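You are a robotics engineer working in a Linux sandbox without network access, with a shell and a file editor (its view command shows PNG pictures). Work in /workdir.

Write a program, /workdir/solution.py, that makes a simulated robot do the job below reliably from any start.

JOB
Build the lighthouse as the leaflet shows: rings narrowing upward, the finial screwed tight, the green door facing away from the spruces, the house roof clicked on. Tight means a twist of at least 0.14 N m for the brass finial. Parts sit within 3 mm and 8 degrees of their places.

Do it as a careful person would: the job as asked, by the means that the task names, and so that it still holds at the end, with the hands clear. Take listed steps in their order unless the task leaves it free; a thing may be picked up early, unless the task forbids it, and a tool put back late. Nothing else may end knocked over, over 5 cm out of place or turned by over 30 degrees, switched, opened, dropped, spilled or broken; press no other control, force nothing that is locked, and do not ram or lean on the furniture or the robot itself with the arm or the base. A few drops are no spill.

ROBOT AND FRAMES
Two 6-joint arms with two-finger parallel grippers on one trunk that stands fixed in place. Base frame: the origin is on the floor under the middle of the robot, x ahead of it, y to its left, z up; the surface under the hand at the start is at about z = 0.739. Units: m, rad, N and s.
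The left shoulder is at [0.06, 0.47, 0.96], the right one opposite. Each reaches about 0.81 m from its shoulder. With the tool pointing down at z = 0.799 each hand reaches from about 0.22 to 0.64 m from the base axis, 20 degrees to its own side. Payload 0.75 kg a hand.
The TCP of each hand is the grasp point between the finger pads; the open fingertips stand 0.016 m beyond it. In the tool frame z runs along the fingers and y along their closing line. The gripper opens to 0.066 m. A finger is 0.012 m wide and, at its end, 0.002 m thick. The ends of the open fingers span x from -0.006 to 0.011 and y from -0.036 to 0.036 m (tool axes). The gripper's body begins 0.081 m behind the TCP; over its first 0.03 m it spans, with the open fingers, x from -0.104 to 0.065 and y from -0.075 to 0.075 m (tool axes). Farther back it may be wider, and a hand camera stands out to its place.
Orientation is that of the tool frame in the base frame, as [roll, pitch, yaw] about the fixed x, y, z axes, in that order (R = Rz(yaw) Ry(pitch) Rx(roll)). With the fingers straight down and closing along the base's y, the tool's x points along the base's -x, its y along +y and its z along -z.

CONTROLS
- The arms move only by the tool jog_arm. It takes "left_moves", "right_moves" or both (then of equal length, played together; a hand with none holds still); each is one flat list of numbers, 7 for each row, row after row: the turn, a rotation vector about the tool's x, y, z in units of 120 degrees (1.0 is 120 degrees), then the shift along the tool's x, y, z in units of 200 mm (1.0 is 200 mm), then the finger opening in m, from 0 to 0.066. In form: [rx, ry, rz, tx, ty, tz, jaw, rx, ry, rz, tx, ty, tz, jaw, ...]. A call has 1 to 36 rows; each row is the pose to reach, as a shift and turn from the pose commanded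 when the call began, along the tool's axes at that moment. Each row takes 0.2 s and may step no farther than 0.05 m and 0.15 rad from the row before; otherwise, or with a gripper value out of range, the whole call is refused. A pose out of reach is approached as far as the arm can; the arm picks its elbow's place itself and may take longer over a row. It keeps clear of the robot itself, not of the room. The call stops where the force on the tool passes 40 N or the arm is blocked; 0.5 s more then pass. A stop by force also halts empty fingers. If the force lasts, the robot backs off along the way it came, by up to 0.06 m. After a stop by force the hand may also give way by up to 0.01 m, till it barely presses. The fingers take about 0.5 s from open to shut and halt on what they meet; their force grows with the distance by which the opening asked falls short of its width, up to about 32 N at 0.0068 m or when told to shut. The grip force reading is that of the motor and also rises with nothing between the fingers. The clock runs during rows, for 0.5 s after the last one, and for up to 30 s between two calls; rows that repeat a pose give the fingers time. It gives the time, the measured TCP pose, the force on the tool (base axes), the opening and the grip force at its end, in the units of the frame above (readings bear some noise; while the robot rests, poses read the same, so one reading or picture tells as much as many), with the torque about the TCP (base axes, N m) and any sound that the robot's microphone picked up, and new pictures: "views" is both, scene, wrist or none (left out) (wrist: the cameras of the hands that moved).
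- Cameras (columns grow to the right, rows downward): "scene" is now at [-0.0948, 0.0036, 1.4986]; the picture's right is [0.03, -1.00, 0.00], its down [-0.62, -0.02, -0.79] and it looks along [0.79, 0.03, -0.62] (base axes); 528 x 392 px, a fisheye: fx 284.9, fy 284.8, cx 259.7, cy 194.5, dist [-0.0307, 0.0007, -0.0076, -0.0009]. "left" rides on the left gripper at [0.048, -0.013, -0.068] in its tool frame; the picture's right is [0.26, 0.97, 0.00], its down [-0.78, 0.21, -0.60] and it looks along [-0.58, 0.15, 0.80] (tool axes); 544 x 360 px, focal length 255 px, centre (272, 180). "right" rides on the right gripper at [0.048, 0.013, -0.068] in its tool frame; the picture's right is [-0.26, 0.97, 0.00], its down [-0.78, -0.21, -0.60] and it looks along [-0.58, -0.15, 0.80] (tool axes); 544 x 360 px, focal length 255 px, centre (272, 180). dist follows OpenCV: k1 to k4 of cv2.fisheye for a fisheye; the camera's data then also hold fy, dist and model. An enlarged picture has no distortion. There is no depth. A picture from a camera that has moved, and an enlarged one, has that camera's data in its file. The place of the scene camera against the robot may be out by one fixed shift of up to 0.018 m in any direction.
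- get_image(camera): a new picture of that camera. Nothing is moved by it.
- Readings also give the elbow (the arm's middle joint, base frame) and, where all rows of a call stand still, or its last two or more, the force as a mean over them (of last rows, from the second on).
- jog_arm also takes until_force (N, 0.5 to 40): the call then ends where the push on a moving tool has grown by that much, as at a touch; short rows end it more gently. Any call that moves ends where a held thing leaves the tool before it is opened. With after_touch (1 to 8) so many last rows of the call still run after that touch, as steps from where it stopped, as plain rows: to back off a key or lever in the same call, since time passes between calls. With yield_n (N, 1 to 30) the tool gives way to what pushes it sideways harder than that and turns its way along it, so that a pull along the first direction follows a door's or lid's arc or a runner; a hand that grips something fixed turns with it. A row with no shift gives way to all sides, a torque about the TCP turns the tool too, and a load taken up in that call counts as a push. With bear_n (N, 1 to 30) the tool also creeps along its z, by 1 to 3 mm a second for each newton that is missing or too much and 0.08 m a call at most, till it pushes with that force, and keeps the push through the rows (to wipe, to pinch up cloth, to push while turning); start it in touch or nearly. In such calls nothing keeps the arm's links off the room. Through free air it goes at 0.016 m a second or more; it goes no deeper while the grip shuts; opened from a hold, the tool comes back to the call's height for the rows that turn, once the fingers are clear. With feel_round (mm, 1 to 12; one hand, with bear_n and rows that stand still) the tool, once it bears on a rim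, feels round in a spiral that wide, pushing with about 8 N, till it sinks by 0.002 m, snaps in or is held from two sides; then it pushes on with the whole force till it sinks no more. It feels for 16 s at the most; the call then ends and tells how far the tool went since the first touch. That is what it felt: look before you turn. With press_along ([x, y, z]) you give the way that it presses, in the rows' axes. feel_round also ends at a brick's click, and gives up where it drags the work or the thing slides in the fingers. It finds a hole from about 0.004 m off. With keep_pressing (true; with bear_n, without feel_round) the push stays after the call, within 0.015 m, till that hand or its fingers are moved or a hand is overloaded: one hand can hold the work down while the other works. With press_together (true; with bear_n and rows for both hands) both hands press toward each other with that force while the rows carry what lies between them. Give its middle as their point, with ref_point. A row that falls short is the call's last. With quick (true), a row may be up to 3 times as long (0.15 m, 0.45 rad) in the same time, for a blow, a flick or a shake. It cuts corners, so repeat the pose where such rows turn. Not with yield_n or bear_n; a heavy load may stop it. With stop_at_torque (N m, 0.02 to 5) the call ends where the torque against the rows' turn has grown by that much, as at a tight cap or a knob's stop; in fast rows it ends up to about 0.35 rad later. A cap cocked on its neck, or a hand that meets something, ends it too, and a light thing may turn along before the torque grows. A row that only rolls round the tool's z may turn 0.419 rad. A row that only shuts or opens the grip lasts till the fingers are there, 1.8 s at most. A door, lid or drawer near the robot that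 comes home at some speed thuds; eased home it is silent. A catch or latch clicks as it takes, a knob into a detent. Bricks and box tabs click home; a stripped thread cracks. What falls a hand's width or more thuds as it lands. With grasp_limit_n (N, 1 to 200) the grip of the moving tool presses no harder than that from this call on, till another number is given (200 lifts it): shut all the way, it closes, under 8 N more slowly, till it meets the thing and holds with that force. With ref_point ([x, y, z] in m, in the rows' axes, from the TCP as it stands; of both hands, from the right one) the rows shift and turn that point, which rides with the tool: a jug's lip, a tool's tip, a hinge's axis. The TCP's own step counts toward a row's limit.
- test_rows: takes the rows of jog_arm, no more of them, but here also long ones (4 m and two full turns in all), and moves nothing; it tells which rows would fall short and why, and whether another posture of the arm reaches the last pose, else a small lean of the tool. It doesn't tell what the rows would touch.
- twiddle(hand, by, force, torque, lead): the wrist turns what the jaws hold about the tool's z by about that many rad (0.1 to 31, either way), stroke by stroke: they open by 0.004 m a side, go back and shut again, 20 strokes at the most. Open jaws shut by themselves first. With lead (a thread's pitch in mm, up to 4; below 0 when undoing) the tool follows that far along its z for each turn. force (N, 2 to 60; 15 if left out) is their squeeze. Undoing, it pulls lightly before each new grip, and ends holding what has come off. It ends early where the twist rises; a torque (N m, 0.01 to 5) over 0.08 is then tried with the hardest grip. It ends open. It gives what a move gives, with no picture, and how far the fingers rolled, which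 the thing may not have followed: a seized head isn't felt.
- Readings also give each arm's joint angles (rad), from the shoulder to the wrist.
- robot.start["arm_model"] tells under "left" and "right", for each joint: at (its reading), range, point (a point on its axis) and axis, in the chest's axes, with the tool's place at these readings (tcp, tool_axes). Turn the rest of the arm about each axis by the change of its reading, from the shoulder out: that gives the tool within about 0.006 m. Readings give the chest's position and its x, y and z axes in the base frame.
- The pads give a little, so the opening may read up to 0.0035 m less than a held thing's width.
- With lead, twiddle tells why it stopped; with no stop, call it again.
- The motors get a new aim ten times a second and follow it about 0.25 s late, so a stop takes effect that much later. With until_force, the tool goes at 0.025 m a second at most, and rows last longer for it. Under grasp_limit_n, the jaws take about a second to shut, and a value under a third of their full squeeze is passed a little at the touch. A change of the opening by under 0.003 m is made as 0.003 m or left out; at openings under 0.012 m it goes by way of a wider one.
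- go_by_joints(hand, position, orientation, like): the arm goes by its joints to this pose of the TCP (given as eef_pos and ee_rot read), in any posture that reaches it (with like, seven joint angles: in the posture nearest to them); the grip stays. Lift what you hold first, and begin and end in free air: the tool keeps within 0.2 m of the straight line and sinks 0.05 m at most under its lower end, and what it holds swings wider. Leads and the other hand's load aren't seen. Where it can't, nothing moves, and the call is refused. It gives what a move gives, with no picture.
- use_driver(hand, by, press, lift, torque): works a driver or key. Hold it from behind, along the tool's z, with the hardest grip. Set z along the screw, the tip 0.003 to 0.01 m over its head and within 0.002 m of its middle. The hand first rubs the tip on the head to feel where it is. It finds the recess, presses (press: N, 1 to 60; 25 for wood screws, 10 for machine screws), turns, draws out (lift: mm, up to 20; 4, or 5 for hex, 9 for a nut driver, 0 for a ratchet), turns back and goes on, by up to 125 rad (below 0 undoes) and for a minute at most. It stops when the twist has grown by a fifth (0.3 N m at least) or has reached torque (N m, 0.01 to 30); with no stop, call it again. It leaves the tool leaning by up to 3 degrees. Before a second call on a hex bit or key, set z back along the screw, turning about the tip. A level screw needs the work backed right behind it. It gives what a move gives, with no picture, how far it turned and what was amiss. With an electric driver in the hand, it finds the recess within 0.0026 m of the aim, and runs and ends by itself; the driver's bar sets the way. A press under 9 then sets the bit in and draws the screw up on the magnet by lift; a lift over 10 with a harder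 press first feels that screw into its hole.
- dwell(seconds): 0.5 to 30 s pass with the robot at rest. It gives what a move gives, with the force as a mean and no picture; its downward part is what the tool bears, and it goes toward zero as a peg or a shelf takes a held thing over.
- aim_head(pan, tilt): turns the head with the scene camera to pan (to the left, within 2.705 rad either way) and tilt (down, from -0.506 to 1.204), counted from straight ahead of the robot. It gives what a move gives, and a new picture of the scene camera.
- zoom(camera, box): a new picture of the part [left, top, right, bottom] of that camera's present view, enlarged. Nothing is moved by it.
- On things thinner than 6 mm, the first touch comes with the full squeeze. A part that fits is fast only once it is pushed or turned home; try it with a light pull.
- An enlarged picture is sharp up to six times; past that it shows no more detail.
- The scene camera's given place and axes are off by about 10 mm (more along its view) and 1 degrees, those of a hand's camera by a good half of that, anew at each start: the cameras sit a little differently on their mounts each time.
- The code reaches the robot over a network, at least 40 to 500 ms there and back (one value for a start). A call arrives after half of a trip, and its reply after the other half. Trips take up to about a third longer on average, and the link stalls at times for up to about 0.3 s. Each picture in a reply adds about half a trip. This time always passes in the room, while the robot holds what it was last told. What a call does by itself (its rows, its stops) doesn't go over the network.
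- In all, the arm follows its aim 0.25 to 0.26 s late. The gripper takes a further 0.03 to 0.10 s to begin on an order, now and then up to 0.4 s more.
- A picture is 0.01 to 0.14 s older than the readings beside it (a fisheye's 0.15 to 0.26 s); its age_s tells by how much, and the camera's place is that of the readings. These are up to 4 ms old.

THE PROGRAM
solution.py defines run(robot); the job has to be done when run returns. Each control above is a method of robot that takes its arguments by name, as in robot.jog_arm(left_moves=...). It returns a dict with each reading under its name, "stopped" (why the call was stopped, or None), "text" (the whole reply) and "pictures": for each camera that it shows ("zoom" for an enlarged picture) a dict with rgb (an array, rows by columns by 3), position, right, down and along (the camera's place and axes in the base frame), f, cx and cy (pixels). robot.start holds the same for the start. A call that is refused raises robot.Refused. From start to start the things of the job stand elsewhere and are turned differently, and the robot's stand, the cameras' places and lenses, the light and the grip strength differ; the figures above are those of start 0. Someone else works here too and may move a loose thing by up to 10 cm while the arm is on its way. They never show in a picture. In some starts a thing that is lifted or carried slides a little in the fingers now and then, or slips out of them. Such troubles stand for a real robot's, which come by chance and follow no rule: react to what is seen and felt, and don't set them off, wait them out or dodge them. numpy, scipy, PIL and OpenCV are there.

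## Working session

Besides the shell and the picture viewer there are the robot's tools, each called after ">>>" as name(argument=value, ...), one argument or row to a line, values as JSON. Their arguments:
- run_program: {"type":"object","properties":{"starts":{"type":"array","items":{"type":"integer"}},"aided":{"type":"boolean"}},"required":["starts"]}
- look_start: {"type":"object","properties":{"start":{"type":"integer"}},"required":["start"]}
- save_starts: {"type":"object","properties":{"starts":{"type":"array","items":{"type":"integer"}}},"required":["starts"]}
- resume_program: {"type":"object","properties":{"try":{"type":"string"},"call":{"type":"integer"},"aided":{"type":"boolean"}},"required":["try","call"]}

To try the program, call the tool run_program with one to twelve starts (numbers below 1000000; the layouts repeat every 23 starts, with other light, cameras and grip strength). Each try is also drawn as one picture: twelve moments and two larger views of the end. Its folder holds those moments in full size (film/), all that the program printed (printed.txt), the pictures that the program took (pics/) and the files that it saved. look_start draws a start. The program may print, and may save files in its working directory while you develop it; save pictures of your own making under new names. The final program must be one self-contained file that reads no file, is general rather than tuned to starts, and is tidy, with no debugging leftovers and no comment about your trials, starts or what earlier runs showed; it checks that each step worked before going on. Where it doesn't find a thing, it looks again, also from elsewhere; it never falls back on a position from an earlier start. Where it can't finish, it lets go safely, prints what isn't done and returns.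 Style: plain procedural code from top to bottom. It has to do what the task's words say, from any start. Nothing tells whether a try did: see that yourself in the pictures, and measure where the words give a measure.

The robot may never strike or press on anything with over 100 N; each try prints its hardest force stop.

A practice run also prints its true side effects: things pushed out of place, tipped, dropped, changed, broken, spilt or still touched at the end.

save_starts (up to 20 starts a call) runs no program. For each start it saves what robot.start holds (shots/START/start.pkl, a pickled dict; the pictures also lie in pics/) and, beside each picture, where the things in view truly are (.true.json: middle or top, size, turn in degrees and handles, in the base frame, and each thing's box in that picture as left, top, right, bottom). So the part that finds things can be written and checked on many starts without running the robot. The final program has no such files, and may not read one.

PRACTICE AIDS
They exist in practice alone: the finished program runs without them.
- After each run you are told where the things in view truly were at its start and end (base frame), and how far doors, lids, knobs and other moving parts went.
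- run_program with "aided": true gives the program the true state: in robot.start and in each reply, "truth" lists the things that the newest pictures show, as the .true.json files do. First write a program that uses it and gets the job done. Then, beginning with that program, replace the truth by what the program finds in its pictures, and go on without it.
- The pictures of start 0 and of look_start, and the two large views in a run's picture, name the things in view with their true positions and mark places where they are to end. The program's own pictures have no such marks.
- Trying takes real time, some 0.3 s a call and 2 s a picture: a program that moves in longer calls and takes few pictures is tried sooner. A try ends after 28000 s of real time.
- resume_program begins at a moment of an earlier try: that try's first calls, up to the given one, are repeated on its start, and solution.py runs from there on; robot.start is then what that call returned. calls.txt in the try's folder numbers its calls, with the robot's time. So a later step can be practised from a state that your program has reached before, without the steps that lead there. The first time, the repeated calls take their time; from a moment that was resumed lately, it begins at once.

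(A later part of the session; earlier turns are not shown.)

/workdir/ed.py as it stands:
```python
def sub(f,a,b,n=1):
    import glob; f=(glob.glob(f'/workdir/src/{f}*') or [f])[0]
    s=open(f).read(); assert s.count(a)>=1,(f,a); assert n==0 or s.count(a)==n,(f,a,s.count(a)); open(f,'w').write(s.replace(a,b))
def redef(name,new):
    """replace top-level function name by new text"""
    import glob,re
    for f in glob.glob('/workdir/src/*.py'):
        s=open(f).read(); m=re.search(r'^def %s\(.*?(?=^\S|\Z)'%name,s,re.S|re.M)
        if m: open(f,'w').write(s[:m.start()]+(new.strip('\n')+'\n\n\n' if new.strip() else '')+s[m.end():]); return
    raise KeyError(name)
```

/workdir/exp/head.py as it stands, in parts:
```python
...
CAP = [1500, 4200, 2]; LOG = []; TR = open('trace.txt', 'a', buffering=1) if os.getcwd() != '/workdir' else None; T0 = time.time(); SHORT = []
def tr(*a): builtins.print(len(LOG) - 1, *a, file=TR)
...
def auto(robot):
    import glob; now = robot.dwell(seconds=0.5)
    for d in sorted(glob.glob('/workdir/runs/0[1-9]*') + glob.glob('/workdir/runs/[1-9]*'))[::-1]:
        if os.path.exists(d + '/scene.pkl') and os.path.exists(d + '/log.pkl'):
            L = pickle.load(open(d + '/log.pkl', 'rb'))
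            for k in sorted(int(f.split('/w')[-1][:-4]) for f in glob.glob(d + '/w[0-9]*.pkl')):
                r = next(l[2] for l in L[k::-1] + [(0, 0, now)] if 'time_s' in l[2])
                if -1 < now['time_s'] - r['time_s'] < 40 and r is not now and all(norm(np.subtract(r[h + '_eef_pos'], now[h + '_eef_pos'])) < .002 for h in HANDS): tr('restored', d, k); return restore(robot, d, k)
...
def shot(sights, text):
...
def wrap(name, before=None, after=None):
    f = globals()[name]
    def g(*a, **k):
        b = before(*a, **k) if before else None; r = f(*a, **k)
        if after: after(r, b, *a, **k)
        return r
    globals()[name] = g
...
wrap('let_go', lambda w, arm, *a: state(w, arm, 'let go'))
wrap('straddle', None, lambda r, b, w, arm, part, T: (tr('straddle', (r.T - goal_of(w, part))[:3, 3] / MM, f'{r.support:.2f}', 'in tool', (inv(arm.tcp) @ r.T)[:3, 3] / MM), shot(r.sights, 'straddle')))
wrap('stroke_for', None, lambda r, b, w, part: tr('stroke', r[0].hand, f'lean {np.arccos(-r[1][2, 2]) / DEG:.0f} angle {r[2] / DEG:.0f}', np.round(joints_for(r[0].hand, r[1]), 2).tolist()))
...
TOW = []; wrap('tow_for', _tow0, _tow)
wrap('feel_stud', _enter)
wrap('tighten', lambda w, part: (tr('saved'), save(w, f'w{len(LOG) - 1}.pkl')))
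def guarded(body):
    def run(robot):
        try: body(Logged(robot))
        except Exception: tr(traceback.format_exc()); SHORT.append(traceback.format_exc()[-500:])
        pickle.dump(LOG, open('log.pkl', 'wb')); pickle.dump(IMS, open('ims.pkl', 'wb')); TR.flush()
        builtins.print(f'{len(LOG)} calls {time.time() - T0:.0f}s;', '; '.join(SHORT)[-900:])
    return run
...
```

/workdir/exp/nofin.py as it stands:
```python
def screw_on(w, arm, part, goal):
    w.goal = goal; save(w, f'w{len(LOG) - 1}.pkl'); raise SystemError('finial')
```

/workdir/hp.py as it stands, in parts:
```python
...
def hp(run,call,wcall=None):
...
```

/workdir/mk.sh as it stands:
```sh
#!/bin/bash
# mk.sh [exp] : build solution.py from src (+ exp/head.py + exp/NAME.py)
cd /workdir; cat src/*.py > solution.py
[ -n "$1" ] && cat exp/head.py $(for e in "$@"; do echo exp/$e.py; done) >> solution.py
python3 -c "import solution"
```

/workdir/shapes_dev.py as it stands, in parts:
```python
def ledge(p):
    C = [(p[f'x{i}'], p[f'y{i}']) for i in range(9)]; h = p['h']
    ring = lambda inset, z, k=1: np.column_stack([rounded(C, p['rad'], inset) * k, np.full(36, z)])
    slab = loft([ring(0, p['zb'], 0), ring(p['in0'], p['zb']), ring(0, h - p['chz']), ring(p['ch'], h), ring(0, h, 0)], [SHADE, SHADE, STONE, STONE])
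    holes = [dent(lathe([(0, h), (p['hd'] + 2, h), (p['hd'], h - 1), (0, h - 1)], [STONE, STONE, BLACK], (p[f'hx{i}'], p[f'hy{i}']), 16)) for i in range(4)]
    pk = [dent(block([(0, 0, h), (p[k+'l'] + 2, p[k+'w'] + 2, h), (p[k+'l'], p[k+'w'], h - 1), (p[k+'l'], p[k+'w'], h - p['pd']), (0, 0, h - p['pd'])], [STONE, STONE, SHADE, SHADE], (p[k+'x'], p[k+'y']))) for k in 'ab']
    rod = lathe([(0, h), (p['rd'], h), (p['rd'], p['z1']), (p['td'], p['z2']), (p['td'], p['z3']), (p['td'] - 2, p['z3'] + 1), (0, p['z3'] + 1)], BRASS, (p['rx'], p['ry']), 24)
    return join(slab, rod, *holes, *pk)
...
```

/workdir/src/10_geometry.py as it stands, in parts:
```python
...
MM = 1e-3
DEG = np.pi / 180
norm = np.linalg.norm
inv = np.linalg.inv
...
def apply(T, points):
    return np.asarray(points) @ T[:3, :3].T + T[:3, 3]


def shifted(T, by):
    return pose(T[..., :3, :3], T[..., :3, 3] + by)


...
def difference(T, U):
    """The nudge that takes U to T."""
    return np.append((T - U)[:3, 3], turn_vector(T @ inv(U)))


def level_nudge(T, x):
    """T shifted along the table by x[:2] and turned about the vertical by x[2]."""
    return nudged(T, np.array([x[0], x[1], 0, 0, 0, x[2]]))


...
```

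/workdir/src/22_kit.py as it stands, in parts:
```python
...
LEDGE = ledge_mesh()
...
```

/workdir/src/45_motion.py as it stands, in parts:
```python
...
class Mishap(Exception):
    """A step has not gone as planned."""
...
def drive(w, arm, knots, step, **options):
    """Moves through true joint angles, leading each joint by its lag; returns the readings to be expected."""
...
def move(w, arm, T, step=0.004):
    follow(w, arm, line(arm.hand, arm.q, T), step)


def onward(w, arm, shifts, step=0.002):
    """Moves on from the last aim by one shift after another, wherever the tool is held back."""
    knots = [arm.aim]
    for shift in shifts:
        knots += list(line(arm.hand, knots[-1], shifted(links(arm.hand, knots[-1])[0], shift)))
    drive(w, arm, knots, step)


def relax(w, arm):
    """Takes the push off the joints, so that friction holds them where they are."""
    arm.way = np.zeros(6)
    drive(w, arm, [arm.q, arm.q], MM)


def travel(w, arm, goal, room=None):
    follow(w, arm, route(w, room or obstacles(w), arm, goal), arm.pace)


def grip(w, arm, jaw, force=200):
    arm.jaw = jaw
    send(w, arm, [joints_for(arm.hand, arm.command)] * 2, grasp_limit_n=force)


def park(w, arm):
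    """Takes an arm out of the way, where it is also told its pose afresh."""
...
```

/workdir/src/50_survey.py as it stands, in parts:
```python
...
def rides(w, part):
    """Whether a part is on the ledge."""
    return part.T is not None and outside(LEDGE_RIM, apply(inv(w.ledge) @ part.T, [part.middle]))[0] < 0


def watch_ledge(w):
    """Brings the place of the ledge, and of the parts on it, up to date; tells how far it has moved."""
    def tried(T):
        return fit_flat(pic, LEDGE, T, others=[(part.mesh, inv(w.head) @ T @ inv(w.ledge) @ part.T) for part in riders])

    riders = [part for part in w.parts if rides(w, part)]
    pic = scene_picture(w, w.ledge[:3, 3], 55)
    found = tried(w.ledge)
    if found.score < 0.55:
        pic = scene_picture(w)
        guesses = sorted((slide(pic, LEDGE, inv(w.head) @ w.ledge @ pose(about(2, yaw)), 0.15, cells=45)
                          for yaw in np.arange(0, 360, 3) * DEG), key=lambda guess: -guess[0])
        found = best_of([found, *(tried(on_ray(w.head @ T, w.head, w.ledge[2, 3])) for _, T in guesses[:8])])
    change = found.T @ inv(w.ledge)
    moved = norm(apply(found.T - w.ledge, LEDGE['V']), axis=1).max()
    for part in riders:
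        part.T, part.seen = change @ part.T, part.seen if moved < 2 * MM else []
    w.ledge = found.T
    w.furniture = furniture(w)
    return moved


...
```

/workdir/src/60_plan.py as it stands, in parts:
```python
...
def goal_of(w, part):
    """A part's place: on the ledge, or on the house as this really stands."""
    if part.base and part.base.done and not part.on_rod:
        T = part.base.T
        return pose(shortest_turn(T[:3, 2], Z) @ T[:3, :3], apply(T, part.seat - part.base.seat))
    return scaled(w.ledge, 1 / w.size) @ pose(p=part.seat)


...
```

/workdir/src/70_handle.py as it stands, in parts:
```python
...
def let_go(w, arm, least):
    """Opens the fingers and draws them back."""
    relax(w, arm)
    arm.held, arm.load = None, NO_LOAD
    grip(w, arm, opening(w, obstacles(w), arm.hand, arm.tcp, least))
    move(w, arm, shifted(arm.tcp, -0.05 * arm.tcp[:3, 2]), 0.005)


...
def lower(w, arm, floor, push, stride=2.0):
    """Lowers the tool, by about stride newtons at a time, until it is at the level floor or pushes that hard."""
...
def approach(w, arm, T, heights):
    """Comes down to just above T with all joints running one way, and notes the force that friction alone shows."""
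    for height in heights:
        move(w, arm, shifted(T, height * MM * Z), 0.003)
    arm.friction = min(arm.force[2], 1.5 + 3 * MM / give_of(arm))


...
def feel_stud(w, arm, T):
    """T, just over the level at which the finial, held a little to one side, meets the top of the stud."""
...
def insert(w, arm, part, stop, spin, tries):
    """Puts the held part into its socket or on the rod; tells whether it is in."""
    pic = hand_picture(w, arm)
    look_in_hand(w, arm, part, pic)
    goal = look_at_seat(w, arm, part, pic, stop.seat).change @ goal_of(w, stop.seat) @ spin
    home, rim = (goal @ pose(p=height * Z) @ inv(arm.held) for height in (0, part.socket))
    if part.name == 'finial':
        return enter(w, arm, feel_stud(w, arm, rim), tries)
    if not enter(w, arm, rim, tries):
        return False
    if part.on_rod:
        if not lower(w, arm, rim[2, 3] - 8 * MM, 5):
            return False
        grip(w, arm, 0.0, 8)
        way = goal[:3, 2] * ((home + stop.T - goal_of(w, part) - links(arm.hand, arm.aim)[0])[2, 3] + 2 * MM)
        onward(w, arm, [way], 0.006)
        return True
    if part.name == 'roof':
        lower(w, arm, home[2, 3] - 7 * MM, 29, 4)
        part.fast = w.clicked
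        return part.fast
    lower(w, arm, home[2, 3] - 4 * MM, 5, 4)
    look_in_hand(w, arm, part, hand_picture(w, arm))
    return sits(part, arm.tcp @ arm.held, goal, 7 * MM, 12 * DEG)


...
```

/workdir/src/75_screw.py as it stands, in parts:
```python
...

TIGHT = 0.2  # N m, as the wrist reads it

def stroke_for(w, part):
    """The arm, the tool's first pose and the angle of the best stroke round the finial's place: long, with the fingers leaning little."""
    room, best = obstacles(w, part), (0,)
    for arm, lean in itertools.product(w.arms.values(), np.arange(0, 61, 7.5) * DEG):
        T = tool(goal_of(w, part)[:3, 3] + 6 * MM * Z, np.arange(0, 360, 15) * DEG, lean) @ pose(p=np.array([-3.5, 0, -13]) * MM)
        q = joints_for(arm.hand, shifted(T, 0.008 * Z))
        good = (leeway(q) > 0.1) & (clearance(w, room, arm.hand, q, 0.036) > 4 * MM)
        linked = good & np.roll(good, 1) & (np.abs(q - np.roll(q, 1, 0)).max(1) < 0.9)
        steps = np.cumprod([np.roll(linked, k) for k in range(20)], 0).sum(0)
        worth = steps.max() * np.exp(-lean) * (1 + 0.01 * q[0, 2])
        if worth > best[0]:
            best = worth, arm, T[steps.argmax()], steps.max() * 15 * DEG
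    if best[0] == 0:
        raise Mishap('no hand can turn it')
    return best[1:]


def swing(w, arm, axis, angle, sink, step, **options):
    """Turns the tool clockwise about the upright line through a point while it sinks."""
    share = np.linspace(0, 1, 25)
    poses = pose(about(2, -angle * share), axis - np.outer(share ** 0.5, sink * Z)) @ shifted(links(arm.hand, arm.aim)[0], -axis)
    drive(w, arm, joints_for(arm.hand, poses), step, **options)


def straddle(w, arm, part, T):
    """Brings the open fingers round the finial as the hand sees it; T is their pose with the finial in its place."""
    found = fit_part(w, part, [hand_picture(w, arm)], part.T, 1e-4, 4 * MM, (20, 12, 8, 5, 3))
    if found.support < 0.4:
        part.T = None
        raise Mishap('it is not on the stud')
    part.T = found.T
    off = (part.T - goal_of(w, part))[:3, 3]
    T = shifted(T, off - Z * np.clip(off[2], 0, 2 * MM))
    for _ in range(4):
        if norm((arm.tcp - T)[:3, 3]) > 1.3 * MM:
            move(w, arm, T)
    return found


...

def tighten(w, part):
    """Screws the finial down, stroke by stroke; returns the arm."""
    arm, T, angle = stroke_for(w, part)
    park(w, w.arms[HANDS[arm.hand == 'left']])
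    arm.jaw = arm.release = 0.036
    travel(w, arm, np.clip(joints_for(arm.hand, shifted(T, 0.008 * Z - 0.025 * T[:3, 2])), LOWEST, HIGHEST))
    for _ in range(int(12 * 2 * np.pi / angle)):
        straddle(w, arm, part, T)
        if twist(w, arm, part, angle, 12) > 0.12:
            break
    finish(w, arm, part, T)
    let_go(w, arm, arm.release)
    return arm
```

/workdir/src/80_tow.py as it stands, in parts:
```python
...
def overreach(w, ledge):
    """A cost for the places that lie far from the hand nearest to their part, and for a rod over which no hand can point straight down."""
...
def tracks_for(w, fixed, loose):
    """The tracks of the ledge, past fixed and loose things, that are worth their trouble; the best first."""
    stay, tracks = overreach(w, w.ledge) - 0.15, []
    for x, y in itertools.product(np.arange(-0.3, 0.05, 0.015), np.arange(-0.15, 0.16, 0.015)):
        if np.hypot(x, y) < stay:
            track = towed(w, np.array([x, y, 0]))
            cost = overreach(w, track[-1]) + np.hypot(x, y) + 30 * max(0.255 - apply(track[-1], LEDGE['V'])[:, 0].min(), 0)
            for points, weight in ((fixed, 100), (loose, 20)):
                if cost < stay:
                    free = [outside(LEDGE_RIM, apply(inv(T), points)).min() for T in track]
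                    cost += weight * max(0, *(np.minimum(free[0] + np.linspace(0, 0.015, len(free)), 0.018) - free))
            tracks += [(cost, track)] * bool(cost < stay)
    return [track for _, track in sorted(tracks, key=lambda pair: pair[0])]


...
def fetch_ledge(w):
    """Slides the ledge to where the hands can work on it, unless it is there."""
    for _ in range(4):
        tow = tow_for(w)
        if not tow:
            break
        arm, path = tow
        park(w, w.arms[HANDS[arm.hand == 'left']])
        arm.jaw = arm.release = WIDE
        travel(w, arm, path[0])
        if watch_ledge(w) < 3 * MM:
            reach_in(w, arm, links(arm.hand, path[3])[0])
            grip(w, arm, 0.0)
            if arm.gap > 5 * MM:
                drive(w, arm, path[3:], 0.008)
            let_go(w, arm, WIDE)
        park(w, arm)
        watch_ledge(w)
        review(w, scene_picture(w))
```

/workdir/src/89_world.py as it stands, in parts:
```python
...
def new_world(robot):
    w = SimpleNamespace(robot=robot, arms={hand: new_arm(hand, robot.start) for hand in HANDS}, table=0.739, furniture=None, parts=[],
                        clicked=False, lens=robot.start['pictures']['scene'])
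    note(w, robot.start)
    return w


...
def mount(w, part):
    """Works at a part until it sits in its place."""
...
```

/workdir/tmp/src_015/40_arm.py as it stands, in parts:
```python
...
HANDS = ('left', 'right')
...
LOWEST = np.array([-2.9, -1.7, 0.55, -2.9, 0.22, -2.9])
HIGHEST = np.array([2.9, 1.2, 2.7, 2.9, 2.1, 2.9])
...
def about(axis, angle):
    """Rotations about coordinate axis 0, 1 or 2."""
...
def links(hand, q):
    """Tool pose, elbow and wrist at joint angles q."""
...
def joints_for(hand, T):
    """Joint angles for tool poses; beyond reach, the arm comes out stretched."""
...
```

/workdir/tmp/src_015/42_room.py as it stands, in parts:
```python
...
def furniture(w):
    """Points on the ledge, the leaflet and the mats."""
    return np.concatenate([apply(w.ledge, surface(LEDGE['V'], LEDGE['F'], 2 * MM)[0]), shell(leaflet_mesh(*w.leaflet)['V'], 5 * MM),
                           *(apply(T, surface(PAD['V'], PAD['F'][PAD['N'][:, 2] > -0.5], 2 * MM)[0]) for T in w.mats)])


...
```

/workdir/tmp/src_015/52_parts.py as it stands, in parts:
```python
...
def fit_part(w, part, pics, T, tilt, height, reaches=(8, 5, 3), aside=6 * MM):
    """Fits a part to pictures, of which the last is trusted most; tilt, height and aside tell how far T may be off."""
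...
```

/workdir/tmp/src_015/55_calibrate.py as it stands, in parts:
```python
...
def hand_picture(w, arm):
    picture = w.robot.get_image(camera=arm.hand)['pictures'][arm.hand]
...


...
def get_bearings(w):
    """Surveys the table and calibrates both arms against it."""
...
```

```bash
cd /workdir
python3 - <<'E'
from ed import *
redef('twist','''
def twist(w, arm, part, T, angle):
    """One stroke from the tool's pose T, with a grip that slips before the thread is harmed; tells whether the finial is tight."""
    def turned():
        change = T @ inv(arm.tcp)
        return (np.arctan2(change[1, 0], change[0, 0]) + 0.3) % (2 * np.pi) - 0.3

    axis, tight = part.T[:3, 3], False
    grip(w, arm, 0.0, 20)
    arm.aim = arm.q
    try:
        swing(w, arm, axis, angle, MM, 0.04, stop_at_torque=0.07)
    except Mishap as stop:
        if 'torque' not in str(stop):
            raise
        for _ in range(min(int((angle - turned()) / (7 * DEG)), 10)):
            if not tight:
                swing(w, arm, axis, 7 * DEG, 0, 0.009)
                tight = arm.torque @ arm.tcp[:3, 2] / arm.tcp[2, 2] > TIGHT
    relax(w, arm)
    grip(w, arm, arm.release)
    if not tight:
        swing(w, arm, axis, -turned(), 0, 0.045)
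    return tight
''')
redef('tighten','''
def tighten(w, part):
    """Screws the finial down, stroke by stroke; returns the arm."""
    arm, T, angle = stroke_for(w, part)
    park(w, w.arms[HANDS[arm.hand == 'left']])
    arm.jaw = arm.release = 0.036
    travel(w, arm, np.clip(joints_for(arm.hand, shifted(T, 0.008 * Z - 0.025 * T[:3, 2])), LOWEST, HIGHEST))
    part.fast = False
    for _ in range(int(12 * 2 * np.pi / angle)):
        if not part.fast:
            part.fast = twist(w, arm, part, straddle(w, arm, part, T), angle)
    let_go(w, arm, arm.release)
    return arm
''')
redef('straddle','''
def straddle(w, arm, part, T):
    """Brings the open fingers round the finial as the hand sees it; T, their pose with the finial in its place, is returned corrected."""
    found = fit_part(w, part, [hand_picture(w, arm)], part.T, 1e-4, 4 * MM, (20, 12, 8, 5, 3))
    if found.support < 0.4:
        part.T = None
        raise Mishap('it is not on the stud')
    part.T = found.T
    T = shifted(T, (part.T - goal_of(w, part))[:3, 3])
    for _ in range(4):
        if norm((arm.tcp - T)[:3, 3] * [1, 1, 0.6]) > 1.2 * MM:
            move(w, arm, T)
    return T
''')
sub('75','TIGHT = 0.2  # N m, as the wrist reads it','TIGHT = 0.23  # N m, as the wrist reads it together with its own friction')
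sub('75','+ 6 * MM * Z, np','+ 7 * MM * Z, np')
redef('feel_stud','''
def is_caught(w, arm):
    """Whether the held part, with the push taken off, stays put when the hand tugs it to either side."""
    sideways, places = about(2, arm.q[0])[:, 1], []
    relax(w, arm)
    for shift in (5 * sideways + 0.5 * Z, -10 * sideways, 5 * sideways - Z):
        onward(w, arm, [shift * MM], 0.003)
        places.append(arm.tcp[:3, 3] @ sideways)
    return np.ptp(places) < 4 * MM
''')
redef('enter','''
def enter(w, arm, T, tries, shallow):
    """Seeks the socket whose rim the held part would touch with the tool at T; tells whether the part has sunk in.

    Each try comes down a little farther in or out and, if it meets the rim, sweeps from side to side.
    """
    outward, sideways = about(2, arm.q[0]).T[:2] * MM
    floor = T[2, 3] - (7 if shallow else 3) * MM
    for k, offset in enumerate(tries):
        approach(w, arm, shifted(T, offset * outward), (6, 2.5) if k else (12, 6, 2.5))
        if not lower(w, arm, floor, 1.5):
            onward(w, arm, np.outer([4.5, -9, 7, -2.5], sideways), 1.5 * MM)
        sunk = lower(w, arm, floor, 3)
        if is_caught(w, arm) if shallow else sunk:
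            return True
        move(w, arm, shifted(T, 0.012 * Z))
    return False
''')
sub('70','''    if part.name == 'finial':
        return enter(w, arm, feel_stud(w, arm, rim), tries)
    if not enter(w, arm, rim, tries):
        return False
''','''    if not enter(w, arm, rim, tries, part.name == 'finial'):
        return False
    if part.name == 'finial':
        return True
''')
sub('50','''    change = found.T @ inv(w.ledge)
    moved = norm(apply(found.T - w.ledge, LEDGE['V']), axis=1).max()
    for part in riders:
        part.T, part.seen = change @ part.T, part.seen if moved < 2 * MM else []
    w.ledge = found.T
    w.furniture = furniture(w)
    return moved
''','''    return place_ledge(w, found.T)
''')
sub('50','''def watch_ledge(w):
    """Brings the place of the ledge, and of the parts on it, up to date; tells how far it has moved."""''','''def place_ledge(w, T):
    """Notes that the ledge, with the parts on it, is now at T; tells how far it has moved."""
    moved = norm(apply(T - w.ledge, LEDGE['V']), axis=1).max()
    for part in w.parts:
        if rides(w, part):
            part.T, part.seen = T @ inv(w.ledge) @ part.T, part.seen if moved < 2 * MM else []
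    w.ledge = T
    w.furniture = furniture(w)
    return moved


def watch_ledge(w):
    """Brings the place of the ledge up to date; tells how far it has moved."""''')
sub('80','''                drive(w, arm, path[3:], 0.008)
''','''                taken, aim = arm.tcp, links(arm.hand, path[-1])[0]
                drive(w, arm, path[3:], 0.008)
                onward(w, arm, [(aim - arm.tcp)[:3, 3] * [0.8, 0.8, 0]], 0.004)
                place_ledge(w, level_nudge(shifted(w.ledge, apply(arm.tcp @ inv(taken), w.ledge[:3, 3]) * [1, 1, 0] - w.ledge[:3, 3] * [1, 1, 0]),
                                           [0, 0, difference(arm.tcp, taken)[5]]))
''')
sub('80','''                place_ledge(w, level_nudge(shifted(w.ledge, apply(arm.tcp @ inv(taken), w.ledge[:3, 3]) * [1, 1, 0] - w.ledge[:3, 3] * [1, 1, 0]),
                                           [0, 0, difference(arm.tcp, taken)[5]]))
''','''                place_ledge(w, level_nudge(w.ledge, difference(arm.tcp @ inv(taken) @ w.ledge, w.ledge)[[0, 1, 5]]))
''')
sub('80','overreach(w, w.ledge) - 0.15','overreach(w, w.ledge) - 0.25')
H='/workdir/exp/head.py'
sub(H,"wrap('feel_stud', _enter)","wrap('is_caught', None, lambda r, b, w, arm: tr('caught', r, truth(w, 'finial')))\ndef truth(w, name): return [(t['centre'], t['yaw'], t['tilt']) for t in w.reply.get('truth', []) if name in t['name']]\nwrap('twist', None, lambda r, b, w, arm, *a: tr('tight', r, truth(w, 'finial'), truth(w, 'ledge'), arm.play * 1e3))")
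sub(H,"""(tr('straddle', (r.T - goal_of(w, part))[:3, 3] / MM, f'{r.support:.2f}', 'in tool', (inv(arm.tcp) @ r.T)[:3, 3] / MM), shot(r.sights, 'straddle')))""","""tr('straddle', (part.T - goal_of(w, part))[:3, 3] / MM, 'in tool', (inv(arm.tcp) @ part.T)[:3, 3] / MM))""")
E
cat > exp/fin1.py <<'E'
def body(robot):
    w = new_world(robot); get_bearings(w); part = w.parts[-1]; fetch_ledge(w); part.base.T = goal_of(w, part.base); part.base.mesh = dict(part.base.mesh, V=part.base.mesh['V'] * .01); mount(w, part)
CAP[:2] = 420, 1000
run = guarded(body)
E
rm exp/nofin.py; ./mk.sh fin1
```

```text
(no output)
```

>>> run_program(
  starts=[1,7,10,5],
  aided=true,
)

```text
start 1: the program ran to its end; ended at 649 s after 297 calls; force stops 0; side effects: none; picture: runs/018_start1/film.png
truly, at the start (base frame, m): granite ledge middle [0.47, -0.033, 0.844], turned -170.0 degrees; tower plinth middle [0.463, 0.292, 0.759], turned 22.0 degrees; large red ring middle [0.561, 0.297, 0.763], turned 175.0 degrees; large white ring middle [0.4, 0.394, 0.763], turned 41.0 degrees; medium red ring middle [0.613, 0.159, 0.755], turned 167.0 degrees; medium white ring middle [0.379, 0.287, 0.756], turned -101.0 degrees; small red ring middle [0.567, 0.428, 0.755], turned 16.0 degrees; small white ring middle [0.501, 0.182, 0.763], turned -150.0 degrees; railed gallery middle [0.51, 0.372, 0.763], turned -87.0 degrees; amber lens middle [0.368, -0.304, 0.747], turned 19.0 degrees; lantern window middle [0.376, -0.356, 0.749], turned -31.0 degrees; lantern dome middle [0.632, 0.264, 0.763], turned -148.0 degrees; keeper house middle [0.556, -0.192, 0.77], turned -79.0 degrees; brick chimney middle [0.399, -0.404, 0.752], turned -21.0 degrees; oil shed middle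 [0.678, -0.26, 0.754], turned -21.0 degrees; toy spruce middle [0.63, -0.159, 0.771], turned -32.0 degrees
truly, at the end (base frame, m): granite ledge middle [0.386, 0.043, 0.844], turned -127.0 degrees; tower plinth middle [0.463, 0.292, 0.759], turned 22.0 degrees; large red ring middle [0.561, 0.297, 0.763], turned 175.0 degrees; large white ring middle [0.4, 0.394, 0.763], turned 41.0 degrees; medium red ring middle [0.613, 0.159, 0.755], turned 167.0 degrees; medium white ring middle [0.379, 0.287, 0.756], turned -101.0 degrees; small red ring middle [0.567, 0.428, 0.755], turned 16.0 degrees; small white ring middle [0.501, 0.182, 0.763], turned -150.0 degrees; railed gallery middle [0.51, 0.372, 0.763], turned -87.0 degrees; amber lens middle [0.368, -0.304, 0.747], turned 19.0 degrees; lantern window middle [0.376, -0.356, 0.749], turned -31.0 degrees; lantern dome middle [0.632, 0.264, 0.763], turned -148.0 degrees; keeper house middle [0.556, -0.192, 0.77], turned -79.0 degrees; oil shed middle [0.678, -0.26, 0.754], turned -21.0 degrees; toy spruce middle [0.63, -0.159, 0.771], turned -32.0 degrees; toy spruce middle [0.469, -0.173, 0.771], turned -41.0 degrees
298 calls 614s; 99 ledge moved 19.6; 112 finial: it is not where it was; 296 ledge moved 5.9

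start 7: the program ran to its end; ended at 712 s after 349 calls; force stops 0; side effects: none; picture: runs/018_start7/film.png
truly, at the start (base frame, m): granite ledge middle [0.493, -0.015, 0.846], turned -86.0 degrees; tower plinth middle [0.437, 0.174, 0.762], turned 111.0 degrees; large red ring middle [0.484, 0.274, 0.766], turned 10.0 degrees; large white ring middle [0.423, 0.381, 0.766], turned 162.0 degrees; medium red ring middle [0.629, 0.154, 0.761], turned -9.0 degrees; medium white ring middle [0.379, 0.261, 0.749], turned 102.0 degrees; small red ring middle [0.63, 0.389, 0.766], turned 153.0 degrees; small white ring middle [0.534, 0.163, 0.766], turned 142.0 degrees; railed gallery middle [0.501, 0.367, 0.765], turned 96.0 degrees; amber lens middle [0.462, -0.334, 0.767], turned 153.0 degrees; lantern window middle [0.437, -0.283, 0.769], turned 37.0 degrees; lantern dome middle [0.572, 0.297, 0.765], turned -33.0 degrees; keeper house middle [0.532, -0.216, 0.773], turned 76.0 degrees; brick chimney middle [0.383, -0.282, 0.755], turned 180.0 degrees; oil shed middle [0.639, -0.391, 0.773], turned -30.0 degrees; toy spruce middle [0.652, -0.16, 0.774], turned 90.0 degrees
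truly, at the end (base frame, m): granite ledge middle [0.428, 0.003, 0.846], turned -47.0 degrees; tower plinth middle [0.437, 0.174, 0.762], turned 111.0 degrees; large red ring middle [0.484, 0.274, 0.766], turned 10.0 degrees; large white ring middle [0.423, 0.381, 0.766], turned 162.0 degrees; medium red ring middle [0.629, 0.154, 0.761], turned -9.0 degrees; medium white ring middle [0.379, 0.261, 0.749], turned 102.0 degrees; small red ring middle [0.63, 0.389, 0.766], turned 153.0 degrees; small white ring middle [0.534, 0.163, 0.766], turned 142.0 degrees; railed gallery middle [0.501, 0.367, 0.765], turned 96.0 degrees; amber lens middle [0.462, -0.334, 0.767], turned 153.0 degrees; lantern window middle [0.437, -0.283, 0.769], turned 37.0 degrees; lantern dome middle [0.572, 0.297, 0.765], turned -33.0 degrees; keeper house middle [0.532, -0.216, 0.773], turned 76.0 degrees; oil shed middle [0.639, -0.391, 0.773], turned -30.0 degrees; toy spruce middle [0.652, -0.16, 0.774], turned 90.0 degrees; toy spruce middle [0.635, -0.275, 0.779], turned -89.0 degrees
350 calls 698s; 99 ledge moved 12.4; 348 ledge moved 8.4

start 10: the program ran to its end; ended at 902 s after 420 calls; force stops 0; side effects: lh finial is still touched; picture: runs/018_start10/film.png
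truly, at the start (base frame, m): granite ledge middle [0.572, 0.049, 0.842], turned 90.0 degrees; tower plinth middle [0.396, 0.229, 0.749], turned 112.0 degrees; large red ring middle [0.522, 0.373, 0.762], turned -88.0 degrees; large white ring middle [0.408, 0.517, 0.745], turned 162.0 degrees; medium red ring middle [0.63, 0.351, 0.762], turned 177.0 degrees; medium white ring middle [0.4, 0.376, 0.762], turned -71.0 degrees; small red ring middle [0.626, 0.488, 0.762], turned 165.0 degrees; small white ring middle [0.524, 0.293, 0.762], turned -88.0 degrees; railed gallery middle [0.519, 0.452, 0.761], turned -88.0 degrees; amber lens middle [0.446, -0.298, 0.763], turned -179.0 degrees; lantern window middle [0.443, -0.196, 0.765], turned -88.0 degrees; lantern dome middle [0.531, 0.233, 0.744], turned -173.0 degrees; keeper house middle [0.451, -0.125, 0.769], turned 175.0 degrees; brick chimney middle [0.377, -0.134, 0.751], turned -168.0 degrees; oil shed middle [0.567, -0.367, 0.749], turned -76.0 degrees; toy spruce middle [0.631, -0.124, 0.775], turned -88.0 degrees
truly, at the end (base frame, m): granite ledge middle [0.351, 0.08, 0.842], turned 54.0 degrees; tower plinth middle [0.387, 0.235, 0.749], turned 94.0 degrees; large red ring middle [0.522, 0.373, 0.762], turned -88.0 degrees; large white ring middle [0.408, 0.517, 0.745], turned 162.0 degrees; medium white ring middle [0.4, 0.376, 0.762], turned -71.0 degrees; small white ring middle [0.524, 0.293, 0.762], turned -88.0 degrees; railed gallery middle [0.519, 0.452, 0.761], turned -88.0 degrees; amber lens middle [0.446, -0.298, 0.763], turned -179.0 degrees; lantern window middle [0.443, -0.196, 0.765], turned -88.0 degrees; lantern dome middle [0.531, 0.233, 0.744], turned -173.0 degrees;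 keeper house middle [0.451, -0.125, 0.769], turned 175.0 degrees; oil shed middle [0.567, -0.367, 0.749], turned -76.0 degrees; toy spruce middle [0.631, -0.124, 0.775], turned -88.0 degrees; toy spruce middle [0.632, -0.181, 0.775], turned -88.0 degrees; toy spruce middle [0.727, -0.249, 0.746], turned 96.0 degrees; fog bell middle [0.631, -0.344, 0.763], turned -129.0 degrees
421 calls 916s; 113 ledge moved 103.1; 322 ledge moved 27.3; 323 unconfirmed finial; 95, in send
    reply = note(w, w.robot.jog_arm(**{arm.hand + '_moves': np.ravel(rows).tolist()}, **options))
                    ~~~~~~~~~~~~~~~^^^^^^^^^^^^^^^^^^^^^^^^^^^^^^^^^^^^^^^^^^^^^^^^^^^^^^^^^^^^^
  File "solution.py", line 2049, in f
    if len(LOG) > CAP[0] or t - T0 > CAP[1] or sum('NOT DONE' in x for x in SHORT) >= CAP[2]: raise SystemError('cap')
                                                                                              ^^^^^^^^^^^^^^^^^^^^^^^^
SystemError: cap

start 5: the program ran to its end; ended at 638 s after 305 calls; force stops 0; side effects: none; picture: runs/018_start5/film.png
truly, at the start (base frame, m): granite ledge middle [0.477, -0.001, 0.848], turned 2.0 degrees; tower plinth middle [0.369, 0.158, 0.751], turned 117.0 degrees; large red ring middle [0.565, 0.307, 0.763], turned 108.0 degrees; large white ring middle [0.342, 0.449, 0.746], turned 64.0 degrees; medium red ring middle [0.612, 0.228, 0.763], turned -99.0 degrees; medium white ring middle [0.341, 0.29, 0.746], turned 105.0 degrees; small red ring middle [0.598, 0.383, 0.763], turned 152.0 degrees; small white ring middle [0.489, 0.214, 0.763], turned 138.0 degrees; railed gallery middle [0.315, 0.365, 0.745], turned 96.0 degrees; amber lens middle [0.393, -0.233, 0.765], turned -86.0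 degrees; lantern window middle [0.448, -0.274, 0.767], turned -155.0 degrees; lantern dome middle [0.423, 0.305, 0.763], turned -30.0 degrees; keeper house middle [0.541, -0.194, 0.771], turned -87.0 degrees; brick chimney middle [0.367, -0.275, 0.752], turned 12.0 degrees; oil shed middle [0.611, -0.448, 0.749], turned -178.0 degrees; toy spruce middle [0.615, -0.18, 0.778], turned -87.0 degrees
truly, at the end (base frame, m): granite ledge middle [0.387, -0.009, 0.848], turned 29.0 degrees; tower plinth middle [0.369, 0.158, 0.751], turned 117.0 degrees; large red ring middle [0.565, 0.307, 0.763], turned 108.0 degrees; large white ring middle [0.342, 0.449, 0.746], turned 64.0 degrees; medium red ring middle [0.612, 0.228, 0.763], turned -99.0 degrees; medium white ring middle [0.341, 0.29, 0.746], turned 105.0 degrees; small red ring middle [0.598, 0.383, 0.763], turned 152.0 degrees; small white ring middle [0.489, 0.214, 0.763], turned 138.0 degrees; railed gallery middle [0.315, 0.365, 0.745], turned 96.0 degrees; amber lens middle [0.393, -0.233, 0.765], turned -86.0 degrees; lantern window middle [0.448, -0.274, 0.767], turned -155.0 degrees; lantern dome middle [0.423, 0.305, 0.763], turned -30.0 degrees; keeper house middle [0.541, -0.194, 0.771], turned -87.0 degrees; oil shed middle [0.611, -0.448, 0.749], turned -178.0 degrees; toy spruce middle [0.615, -0.18, 0.778], turned -87.0 degrees; toy spruce middle [0.618, -0.239, 0.778], turned -87.0 degrees
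306 calls 632s; 111 ledge moved 26.2; 304 ledge moved 3.8
```

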